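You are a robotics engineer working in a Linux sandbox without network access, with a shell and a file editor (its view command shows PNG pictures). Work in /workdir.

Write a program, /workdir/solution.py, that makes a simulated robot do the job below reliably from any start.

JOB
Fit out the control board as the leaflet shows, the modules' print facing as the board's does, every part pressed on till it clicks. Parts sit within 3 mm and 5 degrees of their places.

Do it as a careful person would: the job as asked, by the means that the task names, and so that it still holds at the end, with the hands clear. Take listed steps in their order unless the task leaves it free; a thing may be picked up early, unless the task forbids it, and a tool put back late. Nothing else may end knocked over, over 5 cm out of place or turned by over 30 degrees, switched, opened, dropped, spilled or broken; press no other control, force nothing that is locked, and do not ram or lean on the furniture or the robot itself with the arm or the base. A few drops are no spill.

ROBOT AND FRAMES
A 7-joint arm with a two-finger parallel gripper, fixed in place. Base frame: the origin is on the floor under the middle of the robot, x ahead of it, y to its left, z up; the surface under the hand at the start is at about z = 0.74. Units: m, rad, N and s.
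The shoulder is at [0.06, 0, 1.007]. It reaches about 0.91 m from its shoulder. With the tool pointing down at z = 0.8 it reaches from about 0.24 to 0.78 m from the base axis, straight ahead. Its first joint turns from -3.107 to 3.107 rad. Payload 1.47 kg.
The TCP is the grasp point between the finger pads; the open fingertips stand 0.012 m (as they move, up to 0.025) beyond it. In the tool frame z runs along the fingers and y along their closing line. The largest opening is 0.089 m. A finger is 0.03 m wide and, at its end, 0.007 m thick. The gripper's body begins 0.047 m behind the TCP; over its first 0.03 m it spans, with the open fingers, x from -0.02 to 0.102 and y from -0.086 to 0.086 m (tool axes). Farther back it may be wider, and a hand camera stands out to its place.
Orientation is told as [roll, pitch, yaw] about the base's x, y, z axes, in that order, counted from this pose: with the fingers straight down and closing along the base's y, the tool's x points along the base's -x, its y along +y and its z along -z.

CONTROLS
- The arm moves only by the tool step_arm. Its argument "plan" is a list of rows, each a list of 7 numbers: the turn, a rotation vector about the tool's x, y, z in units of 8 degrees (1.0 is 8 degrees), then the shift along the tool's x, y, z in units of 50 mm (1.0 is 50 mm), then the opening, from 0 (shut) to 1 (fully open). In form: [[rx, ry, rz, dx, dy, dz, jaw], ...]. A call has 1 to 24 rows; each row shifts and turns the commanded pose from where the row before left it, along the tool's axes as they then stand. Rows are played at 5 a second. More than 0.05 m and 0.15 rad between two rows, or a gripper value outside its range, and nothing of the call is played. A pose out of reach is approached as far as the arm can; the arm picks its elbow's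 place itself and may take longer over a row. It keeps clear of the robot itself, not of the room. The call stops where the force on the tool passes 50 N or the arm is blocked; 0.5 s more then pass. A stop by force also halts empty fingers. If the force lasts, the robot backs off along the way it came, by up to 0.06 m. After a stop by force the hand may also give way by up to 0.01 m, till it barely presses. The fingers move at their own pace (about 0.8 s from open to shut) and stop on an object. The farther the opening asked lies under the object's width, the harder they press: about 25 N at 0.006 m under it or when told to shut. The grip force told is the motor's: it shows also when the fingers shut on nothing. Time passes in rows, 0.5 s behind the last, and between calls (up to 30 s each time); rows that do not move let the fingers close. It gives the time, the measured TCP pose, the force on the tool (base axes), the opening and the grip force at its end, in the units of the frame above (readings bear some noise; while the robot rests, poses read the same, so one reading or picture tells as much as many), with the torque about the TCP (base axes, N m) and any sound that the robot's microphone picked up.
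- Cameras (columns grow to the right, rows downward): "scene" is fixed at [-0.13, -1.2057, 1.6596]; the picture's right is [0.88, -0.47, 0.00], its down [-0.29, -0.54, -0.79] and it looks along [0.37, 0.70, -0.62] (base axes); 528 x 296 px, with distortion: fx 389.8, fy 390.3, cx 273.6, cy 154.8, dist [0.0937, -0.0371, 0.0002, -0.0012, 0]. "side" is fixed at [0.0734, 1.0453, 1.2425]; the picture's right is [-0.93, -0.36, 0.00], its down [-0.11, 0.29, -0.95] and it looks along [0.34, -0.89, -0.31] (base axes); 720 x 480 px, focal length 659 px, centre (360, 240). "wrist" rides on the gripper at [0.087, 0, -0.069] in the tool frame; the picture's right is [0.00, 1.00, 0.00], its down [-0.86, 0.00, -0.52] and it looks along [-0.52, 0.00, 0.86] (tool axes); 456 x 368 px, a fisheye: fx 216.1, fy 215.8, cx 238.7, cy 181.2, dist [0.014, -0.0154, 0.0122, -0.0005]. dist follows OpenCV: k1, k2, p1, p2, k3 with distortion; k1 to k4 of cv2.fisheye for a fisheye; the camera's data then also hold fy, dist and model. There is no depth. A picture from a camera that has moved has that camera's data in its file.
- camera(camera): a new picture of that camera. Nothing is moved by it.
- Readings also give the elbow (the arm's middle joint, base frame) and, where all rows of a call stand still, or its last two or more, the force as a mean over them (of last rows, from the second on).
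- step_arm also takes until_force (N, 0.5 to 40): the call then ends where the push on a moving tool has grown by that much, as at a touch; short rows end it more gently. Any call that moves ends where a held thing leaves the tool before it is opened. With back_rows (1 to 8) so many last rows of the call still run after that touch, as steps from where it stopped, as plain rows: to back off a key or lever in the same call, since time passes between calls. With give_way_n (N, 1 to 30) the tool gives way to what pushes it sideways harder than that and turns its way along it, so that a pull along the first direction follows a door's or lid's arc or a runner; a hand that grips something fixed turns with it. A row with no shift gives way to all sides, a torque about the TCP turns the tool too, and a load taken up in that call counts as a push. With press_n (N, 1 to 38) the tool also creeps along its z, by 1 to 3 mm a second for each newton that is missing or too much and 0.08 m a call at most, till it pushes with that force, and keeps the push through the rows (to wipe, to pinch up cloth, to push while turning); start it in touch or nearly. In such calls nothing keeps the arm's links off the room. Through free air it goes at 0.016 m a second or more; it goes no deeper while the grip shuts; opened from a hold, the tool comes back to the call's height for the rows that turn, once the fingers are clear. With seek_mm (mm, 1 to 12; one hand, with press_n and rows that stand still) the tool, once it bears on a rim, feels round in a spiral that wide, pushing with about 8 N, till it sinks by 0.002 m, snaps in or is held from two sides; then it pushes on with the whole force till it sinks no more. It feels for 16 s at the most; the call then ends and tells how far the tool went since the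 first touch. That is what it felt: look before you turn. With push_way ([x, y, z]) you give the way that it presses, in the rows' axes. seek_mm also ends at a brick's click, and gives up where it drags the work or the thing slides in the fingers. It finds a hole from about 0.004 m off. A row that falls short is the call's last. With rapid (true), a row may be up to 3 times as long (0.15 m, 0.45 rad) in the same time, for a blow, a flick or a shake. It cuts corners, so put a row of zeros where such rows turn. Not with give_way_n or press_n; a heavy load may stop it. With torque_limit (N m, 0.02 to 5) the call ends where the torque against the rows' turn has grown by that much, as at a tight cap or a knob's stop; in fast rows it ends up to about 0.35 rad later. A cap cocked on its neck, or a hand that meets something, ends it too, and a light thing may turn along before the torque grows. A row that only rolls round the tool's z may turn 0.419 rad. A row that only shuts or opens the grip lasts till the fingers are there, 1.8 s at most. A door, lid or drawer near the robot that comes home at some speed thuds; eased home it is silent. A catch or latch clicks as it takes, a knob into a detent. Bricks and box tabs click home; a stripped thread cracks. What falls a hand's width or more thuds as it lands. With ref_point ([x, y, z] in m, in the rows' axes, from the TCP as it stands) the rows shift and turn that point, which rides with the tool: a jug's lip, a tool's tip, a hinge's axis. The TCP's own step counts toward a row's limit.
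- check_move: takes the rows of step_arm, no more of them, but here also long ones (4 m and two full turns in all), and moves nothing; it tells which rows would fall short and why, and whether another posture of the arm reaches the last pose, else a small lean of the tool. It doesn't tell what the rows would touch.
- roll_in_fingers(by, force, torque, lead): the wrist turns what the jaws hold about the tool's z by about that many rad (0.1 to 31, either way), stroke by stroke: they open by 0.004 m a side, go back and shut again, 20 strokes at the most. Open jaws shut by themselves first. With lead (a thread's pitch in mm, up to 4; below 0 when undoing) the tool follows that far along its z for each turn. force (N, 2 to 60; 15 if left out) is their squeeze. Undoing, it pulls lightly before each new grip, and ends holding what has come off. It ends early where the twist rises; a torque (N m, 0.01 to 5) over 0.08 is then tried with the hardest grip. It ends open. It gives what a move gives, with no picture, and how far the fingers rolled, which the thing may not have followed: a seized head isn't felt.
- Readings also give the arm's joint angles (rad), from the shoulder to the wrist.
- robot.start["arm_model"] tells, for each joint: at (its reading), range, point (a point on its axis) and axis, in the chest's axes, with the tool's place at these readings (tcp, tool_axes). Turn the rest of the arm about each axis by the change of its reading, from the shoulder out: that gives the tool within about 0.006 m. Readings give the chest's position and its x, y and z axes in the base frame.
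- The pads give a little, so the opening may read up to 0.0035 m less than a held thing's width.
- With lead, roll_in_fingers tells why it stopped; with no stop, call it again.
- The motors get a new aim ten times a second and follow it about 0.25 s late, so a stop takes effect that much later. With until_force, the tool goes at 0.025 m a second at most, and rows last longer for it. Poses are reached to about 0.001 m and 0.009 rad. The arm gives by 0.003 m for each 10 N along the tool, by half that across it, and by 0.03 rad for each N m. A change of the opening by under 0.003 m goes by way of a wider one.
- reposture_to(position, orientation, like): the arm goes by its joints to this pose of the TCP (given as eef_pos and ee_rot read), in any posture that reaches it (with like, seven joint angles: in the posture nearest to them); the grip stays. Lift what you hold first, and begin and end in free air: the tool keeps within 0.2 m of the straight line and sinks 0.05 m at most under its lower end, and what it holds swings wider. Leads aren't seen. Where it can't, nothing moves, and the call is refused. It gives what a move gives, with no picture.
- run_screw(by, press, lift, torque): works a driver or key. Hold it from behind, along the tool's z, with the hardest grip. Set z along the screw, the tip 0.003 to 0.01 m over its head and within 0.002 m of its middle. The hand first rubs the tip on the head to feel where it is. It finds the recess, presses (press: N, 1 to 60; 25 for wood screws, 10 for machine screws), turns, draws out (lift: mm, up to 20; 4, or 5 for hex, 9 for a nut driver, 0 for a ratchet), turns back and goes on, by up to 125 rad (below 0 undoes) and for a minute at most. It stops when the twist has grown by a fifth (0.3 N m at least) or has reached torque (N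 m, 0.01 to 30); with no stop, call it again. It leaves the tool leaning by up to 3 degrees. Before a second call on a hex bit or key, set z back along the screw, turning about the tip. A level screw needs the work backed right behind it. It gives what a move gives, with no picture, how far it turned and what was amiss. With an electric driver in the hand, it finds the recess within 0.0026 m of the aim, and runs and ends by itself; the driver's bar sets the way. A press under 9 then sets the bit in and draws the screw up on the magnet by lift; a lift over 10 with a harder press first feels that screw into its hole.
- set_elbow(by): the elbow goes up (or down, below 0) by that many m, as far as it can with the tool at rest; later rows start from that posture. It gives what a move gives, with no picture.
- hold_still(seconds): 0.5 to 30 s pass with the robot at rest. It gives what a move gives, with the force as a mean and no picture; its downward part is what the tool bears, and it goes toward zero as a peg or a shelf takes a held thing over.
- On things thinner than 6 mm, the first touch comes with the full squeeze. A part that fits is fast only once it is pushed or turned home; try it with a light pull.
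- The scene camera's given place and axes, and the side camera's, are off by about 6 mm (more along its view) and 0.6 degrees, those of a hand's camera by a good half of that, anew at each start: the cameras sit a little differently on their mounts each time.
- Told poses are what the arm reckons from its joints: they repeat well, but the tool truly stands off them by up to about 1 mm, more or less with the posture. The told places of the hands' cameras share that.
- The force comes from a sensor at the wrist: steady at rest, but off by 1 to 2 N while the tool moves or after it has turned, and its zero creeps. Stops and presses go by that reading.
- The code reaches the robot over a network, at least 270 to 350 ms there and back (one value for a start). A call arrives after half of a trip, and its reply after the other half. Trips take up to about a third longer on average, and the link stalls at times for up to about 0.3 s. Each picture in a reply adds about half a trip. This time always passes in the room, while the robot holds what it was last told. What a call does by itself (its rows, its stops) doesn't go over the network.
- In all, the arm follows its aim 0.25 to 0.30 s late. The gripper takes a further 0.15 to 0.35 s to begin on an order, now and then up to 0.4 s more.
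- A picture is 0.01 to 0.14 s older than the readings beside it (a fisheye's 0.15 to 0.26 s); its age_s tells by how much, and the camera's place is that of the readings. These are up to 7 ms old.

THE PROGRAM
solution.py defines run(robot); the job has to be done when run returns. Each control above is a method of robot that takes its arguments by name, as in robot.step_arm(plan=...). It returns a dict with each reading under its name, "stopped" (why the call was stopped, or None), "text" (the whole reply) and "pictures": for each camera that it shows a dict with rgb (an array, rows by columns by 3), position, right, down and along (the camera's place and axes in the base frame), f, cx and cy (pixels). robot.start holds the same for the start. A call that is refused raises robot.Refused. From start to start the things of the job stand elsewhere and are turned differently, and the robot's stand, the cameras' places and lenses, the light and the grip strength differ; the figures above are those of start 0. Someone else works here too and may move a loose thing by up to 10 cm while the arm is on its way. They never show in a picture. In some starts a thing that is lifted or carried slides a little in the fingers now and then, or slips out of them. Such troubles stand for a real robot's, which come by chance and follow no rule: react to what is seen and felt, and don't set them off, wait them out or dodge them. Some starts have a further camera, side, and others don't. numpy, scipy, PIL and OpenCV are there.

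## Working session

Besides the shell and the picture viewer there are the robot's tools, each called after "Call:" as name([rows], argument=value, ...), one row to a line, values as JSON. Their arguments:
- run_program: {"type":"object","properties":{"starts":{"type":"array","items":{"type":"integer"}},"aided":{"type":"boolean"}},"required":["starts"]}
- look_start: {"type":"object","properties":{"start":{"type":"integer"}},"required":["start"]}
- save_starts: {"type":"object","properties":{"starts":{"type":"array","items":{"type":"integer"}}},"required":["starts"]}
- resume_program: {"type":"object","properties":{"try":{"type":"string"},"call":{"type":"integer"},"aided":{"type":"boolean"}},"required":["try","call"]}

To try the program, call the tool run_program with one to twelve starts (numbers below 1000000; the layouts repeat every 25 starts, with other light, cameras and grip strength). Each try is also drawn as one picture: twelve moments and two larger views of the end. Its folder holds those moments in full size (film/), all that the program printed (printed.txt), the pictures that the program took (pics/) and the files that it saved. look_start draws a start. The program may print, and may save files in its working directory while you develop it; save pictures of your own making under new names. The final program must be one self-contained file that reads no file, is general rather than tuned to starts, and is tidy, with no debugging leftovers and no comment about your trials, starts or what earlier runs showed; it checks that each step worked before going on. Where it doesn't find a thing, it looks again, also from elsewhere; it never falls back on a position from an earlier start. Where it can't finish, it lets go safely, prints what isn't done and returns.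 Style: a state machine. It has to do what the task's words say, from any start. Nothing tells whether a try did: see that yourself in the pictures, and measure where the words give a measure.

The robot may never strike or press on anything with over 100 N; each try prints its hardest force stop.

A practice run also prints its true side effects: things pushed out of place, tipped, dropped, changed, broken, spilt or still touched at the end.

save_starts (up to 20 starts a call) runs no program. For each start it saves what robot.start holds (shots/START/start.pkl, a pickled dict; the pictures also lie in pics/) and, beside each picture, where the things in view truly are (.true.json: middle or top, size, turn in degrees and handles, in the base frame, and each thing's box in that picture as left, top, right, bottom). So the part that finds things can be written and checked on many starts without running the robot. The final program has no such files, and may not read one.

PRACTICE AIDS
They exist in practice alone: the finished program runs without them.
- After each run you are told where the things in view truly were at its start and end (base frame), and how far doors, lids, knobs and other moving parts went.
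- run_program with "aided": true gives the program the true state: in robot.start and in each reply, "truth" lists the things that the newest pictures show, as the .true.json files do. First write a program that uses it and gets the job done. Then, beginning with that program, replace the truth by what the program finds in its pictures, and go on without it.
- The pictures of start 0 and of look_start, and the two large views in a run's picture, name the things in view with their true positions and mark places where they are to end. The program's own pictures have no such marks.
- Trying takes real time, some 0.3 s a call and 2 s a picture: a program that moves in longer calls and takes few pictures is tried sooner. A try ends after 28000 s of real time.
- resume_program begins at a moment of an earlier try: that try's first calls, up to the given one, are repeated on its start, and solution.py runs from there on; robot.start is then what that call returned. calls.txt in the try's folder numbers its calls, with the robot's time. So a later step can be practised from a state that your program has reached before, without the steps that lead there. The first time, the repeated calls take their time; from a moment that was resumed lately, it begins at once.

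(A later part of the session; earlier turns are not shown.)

```bash
cd /workdir; ls; wc -l src/*.py; cat dev/build.sh; cat dev/debug.py
```

```text
dev
pics
runs
shots
solution.py
src
start0
v
  247 src/a_geom.py
  164 src/b_view.py
   77 src/c_shape.py
   71 src/d_parts.py
  117 src/e_fit.py
  229 src/f_find.py
  238 src/g_room.py
   76 src/h_arm.py
  377 src/i_job.py
 1596 total
#!/bin/bash
# build.sh [final | extra python lines]
cd /workdir; cat src/*.py > solution.py
if [ "$1" != final ]; then cat dev/debug.py >> solution.py; echo "$1" >> solution.py; fi
python -c "import solution" && wc -l solution.py; rm -rf __pycache__


import pickle, time, traceback, sys
np.set_printoptions(suppress=True, precision=1, linewidth=200)
LOG=[]; CALLS=[]; SNAP={}; ECHO=False; STOP_AFTER=18; LIMIT=2400
def log(*a):
    s=' '.join(str(x) for x in a); LOG.append(s)
    if ECHO: print(s,flush=True)
def six_(T): return np.r_[T[:3,3]/MM,rotvec(T)/DEG]
class Spy:
    def __init__(s,r): s.r=r; s.start=r.start; s.Refused=r.Refused; s.truth=None; s.clock=0; CALLS.append(('start',{},r.start))
    def __getattr__(s,n):
        def f(**k):
            try: o=getattr(s.r,n)(**k)
            except s.Refused as e: CALLS.append((n,k,str(e))); log('   REFUSED',n,e); raise
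            CALLS.append((n,k,o)); s.clock=o.get('clock',s.clock)
            if o.get('truth'): s.truth=o['truth']
            ex={a:b for a,b in k.items() if a not in('plan','position','orientation','like','camera','push_way')}
            if o.get('stopped') or o.get('heard') or 'press_n' in k or k.get('until_force',6)<6:
                j=s.job; h=''
                if j.held is not None and j.target is not None:
                    T=pose(o["eef_pos"], Rotation.from_euler("xyz", o["ee_rot"]).as_matrix() @ TOOL_DOWN); h=six_(inv(j.target)@T@j.held)
                log('    #%d'%(len(CALLS)-1),n,ex,'off',h,'F',o['force'],'w',o['width'],'heard',o.get('heard'),(o['stopped'] or '').replace('the force on the tool changed by as much as was asked; the commanded pose now lies on the row\'s line, as far along as the tool got','touch')[:230])
            return o
        return f
def true_of(j,item,frame):
    if not j.robot.truth: return ''
    c=apply(frame,item.shape.middle); t=min(j.robot.truth,key=lambda t:np.linalg.norm(c-t.get('centre',9)))
    d=(np.array(t['centre'])-c)
    return '' if np.linalg.norm(d)>.02 else 'TRUE d%s yaw%.0f tilt%s'%(d@frame[:3,:3]/MM,wrap(t['yaw']*DEG-azimuth(frame[:3,0]))/DEG,t['tilt'])
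_in_hand=Finder.in_hand
def in_hand_(self,*a):
    r=_in_hand(self,*a); Finder.last=r.score; return r
Finder.in_hand=in_hand_
_any=Finder.anywhere
def any_(self,shape,floor,*a):
    r=_any(self,shape,floor,*a); log('    anywhere',next(i.name for i in KIT if i.shape is shape),'%.2f'%r.score,'' if r.frame is None else (r.frame[:3,3]/MM,'up',r.frame[2,:3])); return r
Finder.anywhere=any_
_notch=notch_contrast
def notch_contrast(v,f,side):
    r=_notch(v,f,side); log('    #%d notch side %d %.2f dist %.2f'%(len(CALLS)-1,side,r,np.linalg.norm(v.eye-f[:3,3]))); return r
class Dbg(Job):
    def follow_part(s,*a):
        it=s.move.item; f=s.room.loose[it]; look=s.arm.look; V=[]
        s.arm.look=lambda:(V.append(look()),V[-1])[1]
        r=Job.follow_part(s,*a); del s.arm.look; g=s.room.loose.get(it,f)
        log('    #%d part'%(len(CALLS)-1),r,'%.2f'%s.finder(V,it).rate(it.shape,g)[0],six_(inv(f)@g),true_of(s,it,g)); return r
    def follow_hold(s,*a):
        h=s.held; v=Job.follow_hold(s,*a)
        if v is None: log('    hold GONE',s.arm.width)
        else: log('    #%d hold %.2f'%(len(CALLS)-1,Finder.last),six_(inv(h)@s.held),true_of(s,s.move.item,v.tool@s.held))
        return v
    def follow_seat(s,v):
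        r=Job.follow_seat(s,v); log('      seat',six_(inv(s.room.seat(s.move.item))@s.target)[[0,1,2,5]],'part',six_(inv(s.target)@s.arm.tool@s.held)); return r
    def travel(s,g):
        n=len(CALLS); r=Job.travel(s,g)
        if not r or len(CALLS)-n>2: log('    travel',r,len(CALLS)-n,None if g is None else g[:3,3]/MM)
        return r
    def lose(s,item,near): log('    LOSE',item.name,near/MM); Job.lose(s,item,near)
    def snap(s):
        n=lambda k:k.name if isinstance(k,Item) else tuple(map(n,k)) if type(k) is tuple else k
        return copy.deepcopy(dict(board=s.room.board,strip=s.room.strip,leaflet=s.room.leaflet,loose={n(k):v for k,v in s.room.loose.items()},mounted=[n(k) for k in s.room.mounted],C=s.arm.correction,held=s.held,target=s.target,move=None if s.move is None else tuple(s.move._replace(item=s.move.item.name)),pal=None if s.palette is None else (PAINTS['plate']/s.palette.gain,s.palette.bench/s.palette.gain)))
    def run(s):
        state=State.FIND_BOARD; s.count=Counter()
        while state is not State.DONE:
            t=time.process_time(); s.count[state.name]+=1; SNAP[len(CALLS)-1]=s.snap()
            if state.name not in('CHOOSE','GRASP','CARRY','ALIGN','PRESS','RELEASE'):
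                m=s.move; x=''
                if state.name=='APPROACH': x='%s %s w%.0f o%.0f lean%.0f at %s'%(m.item.name,'MOUNT' if m.target is not None else 'REGRIP t%d'%tumbles(s.room.loose[m.item]),m.width/MM,m.opening/MM,np.arcsin(m.tool[2,0])/DEG,m.tool[:3,3]/MM)
                log('#%d %.0fs'%(len(CALLS)-1,s.robot.clock),state.name,x)
            prev=state; state=getattr(s,state.name.lower())()
            if prev.name=='SURVEY': log('    board',six_(s.room.board),'C',six_(s.arm.correction),'missing',[i.name for i in s.missing()],'cpu %.0f'%(time.process_time()-t))
            if prev.name=='GRASP': log('    grasp w',s.arm.width,CALLS[-1][2]['grasp_force'],state.name)
            if state is State.CHOOSE and (len(s.room.mounted)>=STOP_AFTER<18 or s.robot.clock>LIMIT): break
def run(robot):
    spy=Spy(robot); j=spy.job=Dbg(spy); t=time.time()
    try: j.run()
    except Exception: log(traceback.format_exc()); print(traceback.format_exc()[-300:])
    finally:
        if not ECHO:
            open('log.txt','w').write('\n'.join(LOG)+'\n'); pickle.dump((CALLS,SNAP),open('calls.pkl','wb'))
        print('mounted',len(j.room.mounted),'clock',spy.clock,'real %.0f'%(time.time()-t),{k:v for k,v in j.count.items() if k in('SURVEY','SEARCH','SET_DOWN','RETRY','APPROACH','PUSH')})
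```

```bash
cd /workdir; cat src/i_job.py
```

```text
# --------------------------------------------------------------------------- the job

State = Enum("State", "FIND_BOARD SURVEY CHOOSE SEARCH READ_KEY APPROACH GRASP CARRY SET_DOWN ALIGN PRESS RETRY "
                      "RELEASE INSPECT FINISH DONE")
BOARD_EYES = ((-0.07, 0.0, 90), (0.0, -0.02, 0), (0.07, 0.0, -90))
BENCH_EYES = ((0.25, -0.1), (0.48, -0.08), (0.4, 0.17), (0.1, 0.16),
              (-0.2, 0.16), (-0.45, 0.17), (-0.5, -0.08), (-0.27, -0.08))
PRESS_FORCE, FIRM_FORCE = 16, 23
MOST_PICKS, MOST_SEARCHES, MOST_FITTINGS = 12, 12, 5


class Job:
    """The state machine: each state is a method that does one step, checks it and gives the next state."""

    def __init__(self, robot):
        self.robot, self.arm, self.room = robot, Arm(robot), Room()
        self.palette = None
        self.views = []
        self.hints = {}
        self.keys_read = set()
        self.tries = Counter()
        self.given_up = {}
        self.move = self.held = self.target = self.idle_force = None
        self.fittings = 0

    def run(self):
        state = State.FIND_BOARD
        while state is not State.DONE:
            state = getattr(self, state.name.lower())()

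    # ----- helpers

    def again(self, what, most):
        """Count a try at something; tells whether it is still allowed."""
        self.tries[what] += 1
        return self.tries[what] <= most

    def finder(self, views, *without):
        return Finder(views, self.palette, self.room.things(*without))

    def load(self):
        """Boxes round the hand and what it holds."""
        boxes = hand(round(self.arm.width, 3))
        return boxes if self.held is None else boxes + self.move.item.shape.boxes.at(self.held)

    def holding(self):
        return abs(self.arm.width - self.move.width + 0.001) < 0.0035

    def travel(self, goal):
        stops = None if goal is None else self.room.route(self.arm.joints, goal, self.load())
        return stops is not None and all(map(self.arm.swing, stops))

    def rise(self):
        self.arm.line(lifted(self.arm.tool, self.load()))

    def look_from(self, tools):
        return [self.arm.look() for tool in tools if self.travel(tool)]

    def board_views(self, height):
        board = self.room.board
        return self.look_from(self.room.lookout(apply(board, [x, y, height]), azimuth(board[:3, 1]) + turn * DEG)
                              for x, y, turn in BOARD_EYES)

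    def board_guesses(self):
        """Rough poses of the board: from the fixed cameras, then from the hand held high."""
        fixed = [sight_board(View(picture)) for name, picture in self.robot.start["pictures"].items() if name != "wrist"]
        yield from (board for match, board in sorted(fixed, key=lambda guess: -guess[0]) if match > 0.5)
        for bearing in np.array([0, 40, 80, -40, -80]) * DEG:
            for view in self.look_from([self.room.lookout(SHOULDER + 0.45 * heading(bearing) + 0.2 * EZ)]):
                match, board = sight_board(view)
                if match > 0.42:
                    yield board

    def missing(self):
        """The parts whose place is not known, the largest first."""
        known = [*self.room.loose, *self.room.mounted, *self.given_up]
        return sorted((item for item in KIT if item not in known), key=lambda item: -np.prod(item.shape.half))

    def lose(self, item, near):
        """Forget where a part is and note where to look for it."""
        self.room.loose.pop(item, None)
        self.keys_read.discard(item)
        self.hints[item] = near

    def take_stock(self, views):
        """Forget the loose parts that some views show not to be in their places any more."""
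        for item, frame in list(self.room.loose.items()):
            middle = apply(frame, item.shape.middle)
            finder = self.finder([view for view in views if np.linalg.norm(view.eye - middle) < 0.36], item).about(middle)
            if len(finder.views) > 1 and finder.rate(item.shape, frame, disc(0.002, 0.001)).max() < LIKELY:
                self.lose(item, middle)

    def follow_part(self):
        """Look at the part to be picked and aim at where it shows; tells whether it is still there."""
        move = self.move
        frame = self.room.loose[move.item]
        seen = self.finder([self.arm.look()], move.item).confirm(move.item.shape, frame)
        if seen is None:
            return False
        self.room.loose[move.item] = seen
        self.move = move._replace(tool=seen @ inv(frame) @ move.tool)
        return True

    def follow_hold(self):
        """Look at the held part and note where it is in the hand; gives the view, or None if the part is gone."""
        view = self.arm.look()
        if not self.holding():
            return None
        screens = fingers(self.move.width + 0.002).at(view.tool) + self.room.things().near(view.tool[:3, 3], 0.12).grown(MM)
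        finder = Finder([view.with_fingers()], self.palette, screens)
        self.held = inv(view.tool) @ finder.in_hand(self.move.item.shape, view.tool @ self.held, view.tool).frame
        return view

    def follow_seat(self, view):
        """Aim at the seat as a view from above it shows it, which takes out the arm's own small errors."""
        room, item = self.room, self.move.item
        screens = sum((other.shape.boxes.at(room.seat(other)) for other in room.mounted),
                      item.shape.boxes.at(view.tool @ self.held)).grown(MM)
        board = fit(BOARD, room.board, [view], freedom((1, 1, 0), (0, 0, 0.1)), screens)[0]
        self.target = board @ inv(room.board) @ room.seat(item)

    def aim(self, above=0.0):
        """The tool pose that puts the held part some way over its target."""
        return shifted(self.target @ inv(self.held), above * EZ)

    def height(self):
        """How far the held part is over its target."""
        return (self.arm.tool @ self.held)[2, 3] - self.target[2, 3]

    def dropped(self):
        self.lose(self.move.item, (self.arm.tool @ self.held)[:3, 3])
        self.held = None
        self.arm.grip(self.move.width + LET_GO)
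        self.rise()
        return State.CHOOSE

    # ----- states

    def find_board(self):
        """Find the board, and from close views of it the hand camera's seat, the light and the leaflet."""
        room = self.room
        for guess in self.board_guesses():
            room.board = guess
            views = self.board_views(0.24)
            match, board = max(map(sight_board, views), key=lambda sighting: sighting[0], default=(0, None))
            if match < 0.3 or len(views) < 2:
                continue
            board = fit(BOARD, board, views, freedom((20, 20, 0), (0, 0, 5)), radii=(8, 6, 4, 3))[0]
            room.board, found, self.arm.correction = calibrate(board, views)
            if found > 0.4:
                self.palette, self.views = read_palette(views, room.board), views
                room.leaflet = self.finder(views).leaflet(room.board).frame
                return State.SURVEY
        room.board = None
        self.given_up = dict.fromkeys(KIT, "the board was not found")
        return State.FINISH

    def survey(self):
        """Look over the whole bench, each time from slightly other places, and find the missing parts."""
        room = self.room
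        self.tries["survey"] += 1
        aside = 0.04 * heading(2.4 * self.tries["survey"]) * (self.tries["survey"] > 1)
        views = (self.views or self.board_views(0.27)) + self.look_from(
            room.lookout(apply(room.board, [x, y, 0.3]) + aside) for x, y in BENCH_EYES)
        self.views = []
        if room.floor is None:
            room.board, _, self.arm.correction = calibrate(room.board, views)
            self.palette = read_palette(views, room.board)
            room.floor, room.bare = self.finder(views).bench()
        room.strip = None
        strip = self.finder(views).strip(room.floor)
        room.strip = strip.frame if strip.score > LIKELY else None
        self.take_stock(views)
        for count in (2, 5):
            for item in self.missing():
                finder = self.finder(views)
                best = best_of(sighting for up in FACES[:3 if item.host else 1]
                               for sighting in finder.on_bench(item.shape, up, room.floor, count))
                if best.score > SURE:
                    room.loose[item] = best.frame
        for item in self.missing():
            best = self.finder(views).anywhere(item.shape, room.floor)
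            if best.score > 0:
                self.hints[item] = apply(best.frame, item.shape.middle)
        return State.CHOOSE

    def choose(self):
        """Account for all parts, then plan a pick for the next one in the leaflet's order."""
        if self.missing():
            return State.SEARCH
        item = next((item for item in KIT if item not in self.room.mounted and item not in self.given_up), None)
        if item is None:
            return State.INSPECT
        if item.host and ITEMS[item.host] not in self.room.mounted:
            self.given_up[item] = f"the {item.host} is not on the board"
        elif not self.again((item, "pick"), MOST_PICKS):
            self.given_up[item] = "it could not be gripped and pressed home"
        else:
            self.move = self.room.plan(item)
            if self.move is not None:
                unread = self.move.target is not None and item in KEYED_ONLY and item not in self.keys_read
                return State.READ_KEY if unread else State.APPROACH
            self.lose(item, self.room.loose[item][:3, 3])
        return State.CHOOSE

    def search(self):
        """Look from three sides at where a missing part should be; with no such place, look everywhere."""
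        item = self.missing()[0]
        if not self.again((item, "search"), MOST_SEARCHES):
            self.given_up[item] = "it was not found"
            return State.CHOOSE
        if item not in self.hints:
            return State.SURVEY
        spot = np.r_[self.hints.pop(item)[:2], BENCH_Z]
        bearing = azimuth(spot - SHOULDER) + 0.7 * (self.tries[item, "search"] - 1)
        views = self.look_from(self.room.lookout(spot + 0.21 * EZ + 0.075 * heading(bearing + turn))
                               for turn in np.array([-110, 0, 110]) * DEG)
        self.take_stock(views)
        for other in self.missing():
            best = self.finder(views).anywhere(other.shape, patch(self.room.floor, spot, 0.16))
            if best.score > LIKELY:
                middle = apply(best.frame, other.shape.middle)
                if best.score > SURE or np.linalg.norm((middle - spot)[:2]) < 0.05:
                    self.room.loose[other] = best.frame
                else:
                    self.hints[other] = middle
        return State.CHOOSE

    def read_key(self):
        """Look at one end of a module without print for the notch that tells which way round it goes."""
        room, item = self.room, self.move.item
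        tool, side = room.end_on(item, round(self.arm.width, 3), posture(self.move.hover))
        self.keys_read.add(item)
        for view in self.look_from([tool]):
            frame = self.finder([view], item).confirm(item.shape, room.loose[item])
            if frame is None:
                self.lose(item, room.loose[item][:3, 3])
            elif (notch_contrast(view, frame, side) > 0.33) != (side > 0):
                room.loose[item] = room.loose[item] @ HALF_TURN
        return State.CHOOSE

    def approach(self):
        """Bring the open fingers round the part, looking at it on the way."""
        arm, move = self.arm, self.move
        if self.travel(move.hover):
            arm.opening = move.opening
            top = apply(self.room.loose[move.item], move.item.shape.corners)[:, 2].max()
            near = lifted(move.tool, fingers(move.width), (move.hover - move.tool)[:3, 3], top + 0.012)
            if self.follow_part() and arm.feel(near) and self.follow_part() and arm.feel(self.move.tool, 0.004):
                return State.GRASP
            arm.line(move.hover)
        self.lose(move.item, self.room.loose[move.item][:3, 3])
        return State.CHOOSE

    def grasp(self):
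        """Shut the fingers, check by their opening that they hold the part, and lift it."""
        arm, move = self.arm, self.move
        frame = self.room.loose.pop(move.item)
        arm.grip(0.0)
        if not self.holding():
            arm.grip(move.opening)
            arm.line(move.hover)
            self.lose(move.item, frame[:3, 3])
            return State.CHOOSE
        self.held, self.target, self.fittings = inv(move.tool) @ frame, move.target, 0
        arm.line(move.hover, 0.012)
        return State.CARRY

    def carry(self):
        """Take the part to over its seat, or over a free place if it has to be gripped anew."""
        if not self.holding():
            return self.dropped()
        if self.move.target is None:
            self.target = self.room.free_place(self.move.item, self.held, self.move.width)
        if self.target is not None and self.travel(lifted(self.aim(), self.load())):
            return State.SET_DOWN if self.move.target is None else State.ALIGN
        if not self.holding():
            return self.dropped()
        self.move = self.move._replace(target=None)
        return State.CARRY if self.again("carry", 5) else State.FINISH

    def set_down(self):
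        """Stand the part on the bench and let go of it."""
        arm, room = self.arm, self.room
        if self.follow_hold() is None:
            return self.dropped()
        if arm.feel(self.aim(0.008)):
            if self.follow_hold() is None:
                return self.dropped()
            arm.feel(self.aim(-0.008), 0.0012, 3.0)
        if not self.holding():
            return self.dropped()
        if self.height() > 0.009 and self.again("set down", 6):
            room.bare = room.bare[np.linalg.norm((room.bare - self.target[:3, 3])[:, :2], axis=1) > 0.08]
            self.rise()
            return State.CARRY
        room.loose[self.move.item], self.held = self.target, None
        arm.grip(min(self.move.width + 2 * LET_GO, FULL_OPENING))
        self.rise()
        return State.CHOOSE

    def align(self):
        """Lower the part to just over its seat, measuring both on the way."""
        self.idle_force = self.arm.force
        for above in (0.02, 0.009):
            view = self.follow_hold()
            if view is None:
                return self.dropped()
            self.follow_seat(view)
            if self.room.seat_gap(self.move.item, self.held, self.move.width) < 0 or self.held[2, 2] > -0.96:
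                self.fittings = MOST_FITTINGS
                return State.RETRY
            if not self.arm.feel(self.aim(above)) and self.height() > 0.014:
                return State.RETRY
        return State.PRESS

    def press(self):
        """Press the part home, harder by steps and only while it goes in, until it clicks."""
        arm = self.arm
        arm.clicked = False
        arm.press(PRESS_FORCE, -EZ, 2.4)
        if not arm.clicked and self.holding() and self.height() > 0.0035:
            arm.relax(self.idle_force)
            arm.press(PRESS_FORCE, -EZ, seek_mm=3)
        if not arm.clicked and self.holding() and self.height() < 0.0045:
            arm.press(FIRM_FORCE, -EZ)
        return State.RELEASE if arm.clicked else State.RETRY

    def retry(self):
        """Lift a part that did not go in. Its key may be at the other end, so it is tried both ways round."""
        self.arm.relax(self.idle_force)
        if not self.holding():
            return self.dropped()
        self.rise()
        self.fittings += 1
        if self.fittings >= MOST_FITTINGS:
            self.move = self.move._replace(target=None)
        elif self.fittings % 2 == 0:
            self.held = self.held @ HALF_TURN
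        return State.CARRY

    def release(self):
        """Let go of the part that has clicked, and draw the hand away."""
        self.arm.relax(self.idle_force)
        self.arm.grip(self.move.width + LET_GO)
        self.held = None
        self.rise()
        self.room.mounted.append(self.move.item)
        return State.CHOOSE

    def inspect(self):
        """Look at the board from three sides; a part that is not in its seat is done again."""
        room = self.room
        views = self.board_views(0.26)
        for item in list(room.mounted):
            if self.finder(views, item).rate(item.shape, room.seat(item), ball(0.002, 0.001)).max() < FAINT:
                room.mounted.remove(item)
                self.lose(item, room.seat(item)[:3, 3])
        return State.CHOOSE if self.missing() else State.FINISH

    def finish(self):
        """Leave the hand empty and clear, and tell what is not done."""
        if self.held is not None:
            self.arm.feel(shifted(self.arm.tool, (BENCH_Z - self.load().at(self.arm.tool).lowest()) * EZ), force=3.0)
            self.dropped()
        if self.room.board is not None:
            self.travel(self.room.lookout(apply(self.room.board, [0.0, -0.05, 0.42])))
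        for item in KIT:
            if item not in self.room.mounted:
                print(f"Not done: the {item.name} is not mounted; {self.given_up.get(item, 'the arm had no free way')}.")
        return State.DONE


def run(robot):
    Job(robot).run()
```

```bash
cd /workdir; cat src/h_arm.py src/g_room.py
```

```text
# --------------------------------------------------------------------------- the robot

ROW_TURN = 8 * DEG
ROW_SHIFT = 0.05
MOST_ROWS = 24
GIVE = np.array([0.15, 0.15, 0.3]) * MM


class Arm:
    """The robot's controls in terms of poses, with its latest readings."""

    def __init__(self, robot):
        self.robot = robot
        self.correction = np.eye(4)
        self.clicked = False
        self.note(robot.start)
        self.opening = self.width

    def note(self, reply):
        self.tool = pose(reply["eef_pos"], Rotation.from_euler("xyz", reply["ee_rot"]).as_matrix() @ TOOL_DOWN)
        self.joints = np.array(reply["joint angles"])
        self.force = np.array(reply["force"])
        self.width = reply["width"]
        self.clicked |= any(sound in str(reply.get("heard")) for sound in ("snap", "click"))
        return reply["stopped"] is None

    def look(self):
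        view = View(self.robot.camera(camera="wrist")["pictures"]["wrist"], self.width, self.correction)
        self.tool = view.tool
        return view

    def play(self, steps, **options):
        """Play some relative poses as rows; tells whether all of them ran."""
        jaw = min(1.0, self.opening / FULL_OPENING)
        rows = [np.r_[rotvec(step) / ROW_TURN, step[:3, 3] / ROW_SHIFT, jaw].tolist() for step in steps]
        return all(self.note(self.robot.step_arm(plan=rows[k:k + MOST_ROWS], **options))
                   for k in range(0, len(rows), MOST_ROWS))

    def line(self, goal, stride=0.02, **options):
        distance, angle = apart(self.tool, goal)
        shares = np.linspace(0, 1, 2 + int(max(distance / stride, angle / 0.06)))
        tools = [between(self.tool, goal, share) for share in shares]
        return self.play([inv(a) @ b for a, b in zip(tools, tools[1:])], **options)

    def feel(self, goal, stride=0.02, force=6.0):
        """Go straight toward a pose until something is touched; tells whether the way was free."""
        return self.line(goal, stride, until_force=force)

    def swing(self, joints):
        """Go by the joints, in legs that stay near their straight lines."""
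        legs = 1 + int(abs(joints[0] - self.joints[0]) / 1.2)
        for q in np.linspace(self.joints, joints, legs + 1)[1:]:
            tool = forward(q)[0]
            turn = Rotation.from_matrix(tool[:3, :3] @ TOOL_DOWN).as_euler("xyz")
            try:
                reply = self.robot.reposture_to(position=tool[:3, 3].tolist(), orientation=turn.tolist(), like=q.tolist())
            except self.robot.Refused:
                return False
            if not self.note(reply):
                return False
        return True

    def grip(self, opening):
        self.opening = opening
        self.play([np.eye(4)])

    def press(self, force, way, seconds=1.2, **options):
        self.play([np.eye(4)] * round(5 * seconds), press_n=force, push_way=(way @ self.tool[:3, :3]).tolist(), **options)

    def relax(self, idle_force):
        """Take back the load that the arm's give has stored."""
        load = (self.force - idle_force) @ self.tool[:3, :3]
        if np.linalg.norm(load) > 2.5:
            self.play([pose(load * GIVE)])


# --------------------------------------------------------------------------- the room and planning in it

Move = namedtuple("Move", "item tool hover width opening target")
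BENCH = Boxes([pose([0.5, 0.0, BENCH_Z - 0.1])], [[1.5, 1.5, 0.1]])
ARM_FOOT = Boxes([pose([SHOULDER[0], 0.0, 0.83])], [[0.07, 0.07, 0.1]])
CRUISE_Z = BENCH_Z + 0.115
LEANS = np.arange(-30, 61, 7.5) * DEG
LET_GO = 0.008


def lifted(tool, load, way=EZ, height=CRUISE_Z):
    """The tool pose moved along a way until all of its load is above a height."""
    return shifted(tool, way * max(0.035, height - load.at(tool).lowest()) / way[2])


def within_reach(tool, farthest=1.0):
    """The tool pose moved toward or away from the shoulder as little as the arm needs, or None."""
    out = (tool[:3, 3] - SHOULDER) * (1, 1, 0)
    first = min(0.0, farthest - np.linalg.norm(out))
    tools = (shifted(tool, unit(out) * (first + k * 0.015)) for k in sorted(range(-25, 15), key=abs))
    return next(filter(reachable, tools), None)


def tumbles(frame):
    """How many quarter turns a part is from standing upright."""
    return round(math.acos(np.clip(frame[2, 2], -1, 1)) / (math.pi / 2))


def grip_width(shape, axis):
    return 2 * float(shape.half @ axis)


def grasps(shape, frame, axis, up, leans):
    """Tool poses that grip a part across one of its axes, each with a merit in mm for how well the pads bear."""
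    u, v = (e for e in np.eye(3) if e @ axis == 0)
    half, centre = shape.body.half, apply(frame, np.where(axis, shape.middle, shape.body.middle))
    face = np.array([s * u + t * v for s in spread(half @ u, MM) for t in spread(half @ v, MM)]) @ frame[:3, :3].T
    tip = fingertip(grip_width(shape, axis))
    for across, lean in itertools.product((frame[:3, :3] @ axis, -frame[:3, :3] @ axis), leans):
        axes = np.array([cross(up, across), across, -up]).T @ rot(EY * lean)
        if not reachable(pose(centre - 0.03 * axes[:, 2], axes)):
            continue
        x, _, z = (face @ axes).T
        deepest = min(z.max() - 0.002, z.min() + 0.036)
        for aside, depth in itertools.product(np.arange(-7, 8) * 0.003, np.arange(deepest, z.min() + 0.004, -0.0015)):
            bears = (np.abs(x - aside) < 0.014) & (z < depth)
            if bears.sum() > 40:
                lever = np.linalg.norm(face[bears, :2].mean(0))
                merit = 1.5 * bears.sum() ** 0.42 - (0.4 * lever + 0.15 * abs(aside)) / MM - 3 * abs(lean)
                yield merit, pose(centre + axes @ [aside, 0, depth - tip], axes)


class Room:
    """Where everything stands, and the ways of the hand between these things."""

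    def __init__(self):
        self.board = self.strip = self.leaflet = None
        self.loose = {}
        self.mounted = []
        self.floor = self.bare = None

    def seat(self, item):
        host = self.board if item.host is None else self.seat(ITEMS[item.host])
        return host @ pose(np.multiply(item.place, MM))

    def things(self, *without):
        """Boxes round all known things but some items."""
        sets = [(BOARD.boxes, self.board), (STRIP.boxes, self.strip), (LEAFLET_STAND, self.leaflet)]
        sets += [(item.shape.boxes, self.seat(item)) for item in self.mounted if item not in without]
        sets += [(item.shape.boxes, frame) for item, frame in self.loose.items() if item not in without]
        return sum((boxes.at(frame) for boxes, frame in sets if frame is not None), ARM_FOOT)

    def route(self, joints, goal, load):
        """Joint angles to swing through so that arm and load get to a tool pose clear of everything, or None."""
        things = self.things() + BENCH

        def clear(a, b):
            path = np.linspace(a, b, 3 + int(np.abs((b - a) * (1, 1, 1, 1, 0.5, 0.5, 0.25)).max() / 0.04))
            gaps = [(load.at(forward(q)[0]) + forearm(q)).gap(things, 0.02) for q in path]
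            return min(gaps) > min(gaps[0], max(gaps[-1], 0.01)) - 0.004

        def inward(tool, share, height):
            middle = SHOULDER + 0.4 * EX if self.board is None else self.board[:3, 3]
            return within_reach(lifted(shifted(tool, share * (middle - tool[:3, 3]) * (1, 1, 0)), load, EZ, height))

        ways = [[goal]]
        for share, rise in ((0.0, 0.03), (0.35, 0.03), (0.7, 0.06), (0.3, 0.2), (1.0, 0.2)):
            first, last = (inward(tool, share, CRUISE_Z + rise) for tool in (forward(joints)[0], goal))
            ways += [[tool for tool in way if tool is not None] + [goal] for way in ([first], [last], [first, last])]
        for way in ways:
            stops = [joints] + [posture(tool) for tool in way]
            if all(q is not None for q in stops) and all(map(clear, stops, stops[1:])):
                return stops[1:]
        return None

    def lookout(self, eye, facing=None, lean=20 * DEG):
        """A free tool pose that brings the hand's camera near a place, or None."""
        things = self.things() + BENCH
        out = azimuth(eye - SHOULDER)
        axes = tool_axes(out if facing is None else facing, lean)
        for retreat in np.arange(0, 0.2, 0.015):
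            tool = within_reach(pose(eye - axes @ CAMERA_MOUNT[:3, 3] + retreat * (EZ - heading(out)), axes))
            if tool is not None and (hand(FULL_OPENING).at(tool) + forearm(posture(tool))).gap(things) > 0.03:
                return tool
        return None

    def end_on(self, item, opening, joints):
        """A free tool pose near some joint angles that shows the lip at one end of a module, and which end."""
        frame, things, others = self.loose[item], self.things() + BENCH, self.things(item).grown(0.002)
        options = []
        for side, skew, distance in itertools.product((1, -1), (0, 20, -20), (0.16, 0.19, 0.23)):
            lip = apply(frame, lip_points(side)[:, 6])
            eye = lip[7] + distance * unit(heading(azimuth(side * frame[:3, 1]) + skew * DEG) + EZ)
            if others.hide(lip, eye).any():
                continue
            for turn, lean in itertools.product(range(-150, 151, 30), (-20, 0, 25, 45)):
                axes = tool_axes(azimuth(eye - SHOULDER) + turn * DEG, lean * DEG)
                tool = pose(eye - axes @ CAMERA_MOUNT[:3, 3], axes)
                if unit(lip[7] - eye) @ axes @ CAMERA_MOUNT[:3, 2] > 0.75 and reachable(tool):
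                    options.append((np.abs(posture(tool) - joints).max() + 15 * distance + abs(skew) / 60, tool, side))
        for _, tool, side in sorted(options, key=lambda option: option[0]):
            lip, eye = apply(frame, lip_points(side)[:, 6]), apply(tool, CAMERA_MOUNT[:3, 3])
            if ((hand(opening).at(tool) + forearm(posture(tool))).gap(things) > 0.025
                    and not fingers(opening).grown(0.002).at(tool).hide(lip, eye).any()
                    and apply(inv(tool @ CAMERA_MOUNT), lip[7])[1] < 0.45 * np.linalg.norm(lip[7] - eye)):
                return tool, side
        return None, 0

    def seat_gap(self, item, held, width):
        """Clearance of the hand when it lets go of a part in its seat; below zero where it cannot get there."""
        tool = self.seat(item) @ inv(held)
        if not reachable(tool, lifted(tool, item.shape.boxes.at(held))):
            return -1.0
        return (hand(width + LET_GO) + fingers(width)).at(tool).gap(self.things(item), 0.004)

    def best_pick(self, item, frame, options, onward, without=()):
        """The best of some (merit, tool pose, width) options that the hand has room for, or None.

        `onward` gives a bonus of at most 8 for going on with a grip, or None where that cannot be done."""
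        others = self.things(item, *without).near(frame[:3, 3], 0.45)
        around = others + item.shape.boxes.at(frame)
        best, most = None, -math.inf
        for merit, tool, width in sorted(options, key=lambda option: -option[0]):
            if merit + 18 <= most:
                break
            shut = hand(width).at(tool)
            if shut.lowest() < BENCH_Z + 0.0025 or shut.gap(others, 0.002) < 0.001:
                continue
            openings = [min(width + 2 * play, FULL_OPENING) for play in (0.008, 0.005, 0.003)]
            gap, opening = max((hand(opening).at(tool).gap(around, 0.005), opening) for opening in openings)
            merit += 2 * gap / MM
            bonus = onward(inv(tool) @ frame, width) if gap > 0.001 and merit + 8 > most else None
            if bonus is None or merit + bonus <= most or not reachable(tool) or forearm(posture(tool)).gap(others) < 0:
                continue
            for way in (unit(EZ - tool[:3, 1] * tool[2, 1]), unit(EZ - tool[:3, 1] * tool[2, 1] - tool[:3, 2])):
                hover = lifted(tool, hand(width) + item.shape.boxes.at(inv(tool) @ frame), way)
                path = [between(tool, hover, share) for share in (0.05, 0.12, 0.25, 0.45, 0.7, 1)]
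                if (reachable(hover) and np.abs(posture(hover) - posture(tool)).max() < 0.9
                        and hand(opening).at(*path).gap(around, 0.002) > 0.0008):
                    best, most = Move(item, tool, hover, width, opening, None), merit + bonus
                    break
        return best

    def plan_mount(self, item, without=()):
        """A grip straight from above the part with which it can be pressed into its seat."""
        frame, width = self.loose[item], grip_width(item.shape, EY)

        def onward(held, _):
            gap = self.seat_gap(item, held, width)
            return 2 * gap / MM if gap > 0.001 else None

        if frame[2, 2] < 0.7:
            return None
        options = [(merit, tool, width) for merit, tool in grasps(item.shape, frame, EY, frame[:3, 2], [0.0])]
        return self.best_pick(item, frame, [option for option in options if option[0] > 7], onward, without)

    @staticmethod
    def rest_for(shape, held, width):
        """The most upright way to set a held part down, as its direction that then points up, or None."""
        corners = apply(inv(held), hand(width).corners())
        return next((up for up in FACES if held[2, :3] @ up < -0.38
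                     and (corners @ up).min() > (shape.corners @ up).min() + 0.0025), None)

    def plan_regrip(self, item, frame, without=()):
        """Any grip with which the part can be set down elsewhere, as upright as can be."""
        shape, options = item.shape, []
        for axis, handicap in ((EY, 0), (EX, 1), (EZ, 15)):
            across, width = frame[:3, :3] @ axis, grip_width(shape, axis)
            if abs(across[2]) < 0.72:
                for merit, tool in grasps(shape, frame, axis, unit(EZ - across * across[2]), LEANS):
                    held = inv(tool) @ frame
                    up = self.rest_for(shape, held, width)
                    if up is not None:
                        strain = max(0.0, held[0, :3] @ up - 0.87, -0.51 - held[0, :3] @ up)
                        options.append((merit - handicap + 22 * up[2] - 100 * strain, tool, width))
        return self.best_pick(item, frame, options, lambda held, width: 8, without)

    def free_place(self, item, held, width):
        """A pose on the bench where a held part can be set down and gripped well again, or None."""
        up, things = self.rest_for(item.shape, held, width), self.things(item)
        if up is None:
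            up = min(FACES, key=lambda face: held[2, :3] @ face)
        space = things.distances(self.bare + 0.01 * EZ).min(1)
        stretch = np.abs(np.linalg.norm((self.bare - SHOULDER)[:, :2], axis=1) - 0.47)
        cost = (np.linalg.norm(self.bare - self.board[:3, 3], axis=1) + 6 * np.maximum(stretch - 0.08, 0)
                - 12 * np.minimum(space, max(item.shape.half) + 0.055))
        load = hand(width + 2 * LET_GO) + item.shape.boxes.at(held)
        aims = 0
        for spot, turn in itertools.product(self.bare[np.argsort(cost)[:150]], (0, 40, -40, 80, -80, 115, -115)):
            facing = azimuth((item.shape.resting(up, spot) @ inv(held))[:3, 0])
            frame = item.shape.resting(up, spot, azimuth(spot - SHOULDER) + turn * DEG - facing)
            tool = frame @ inv(held)
            hover = lifted(tool, load)
            if (load.at(tool, hover).gap(things) > 0.012 and reachable(tool, hover) and abs(posture(tool)[5]) > 0.25
                    and np.abs(posture(hover) - posture(tool)).max() < 0.7):
                aims += 1
                onward = None if up[2] > 0 or aims > 8 else self.plan_regrip(item, frame)
                if onward is None or self.rest_for(item.shape, inv(onward.tool) @ frame, onward.width)[2] > up[2]:
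                    return frame
        return None

    def plan(self, item):
        """The next pick toward mounting an item: of the item itself, or of a neighbour that is in the way."""
        def pick(*without):
            return self.plan_mount(item, without) or self.plan_regrip(item, self.loose[item], without)

        move = self.plan_mount(item)
        if move is not None:
            return move._replace(target=self.seat(item))
        move = pick()
        distances = {other: np.linalg.norm(frame[:3, 3] - self.loose[item][:3, 3]) for other, frame in self.loose.items()}
        neighbours = [other for other in sorted(distances, key=distances.get) if other != item][:3]
        if move is None:
            for other in sorted(neighbours, key=lambda other: pick(other) is None):
                move = move or self.plan_regrip(other, self.loose[other])
        return move
```

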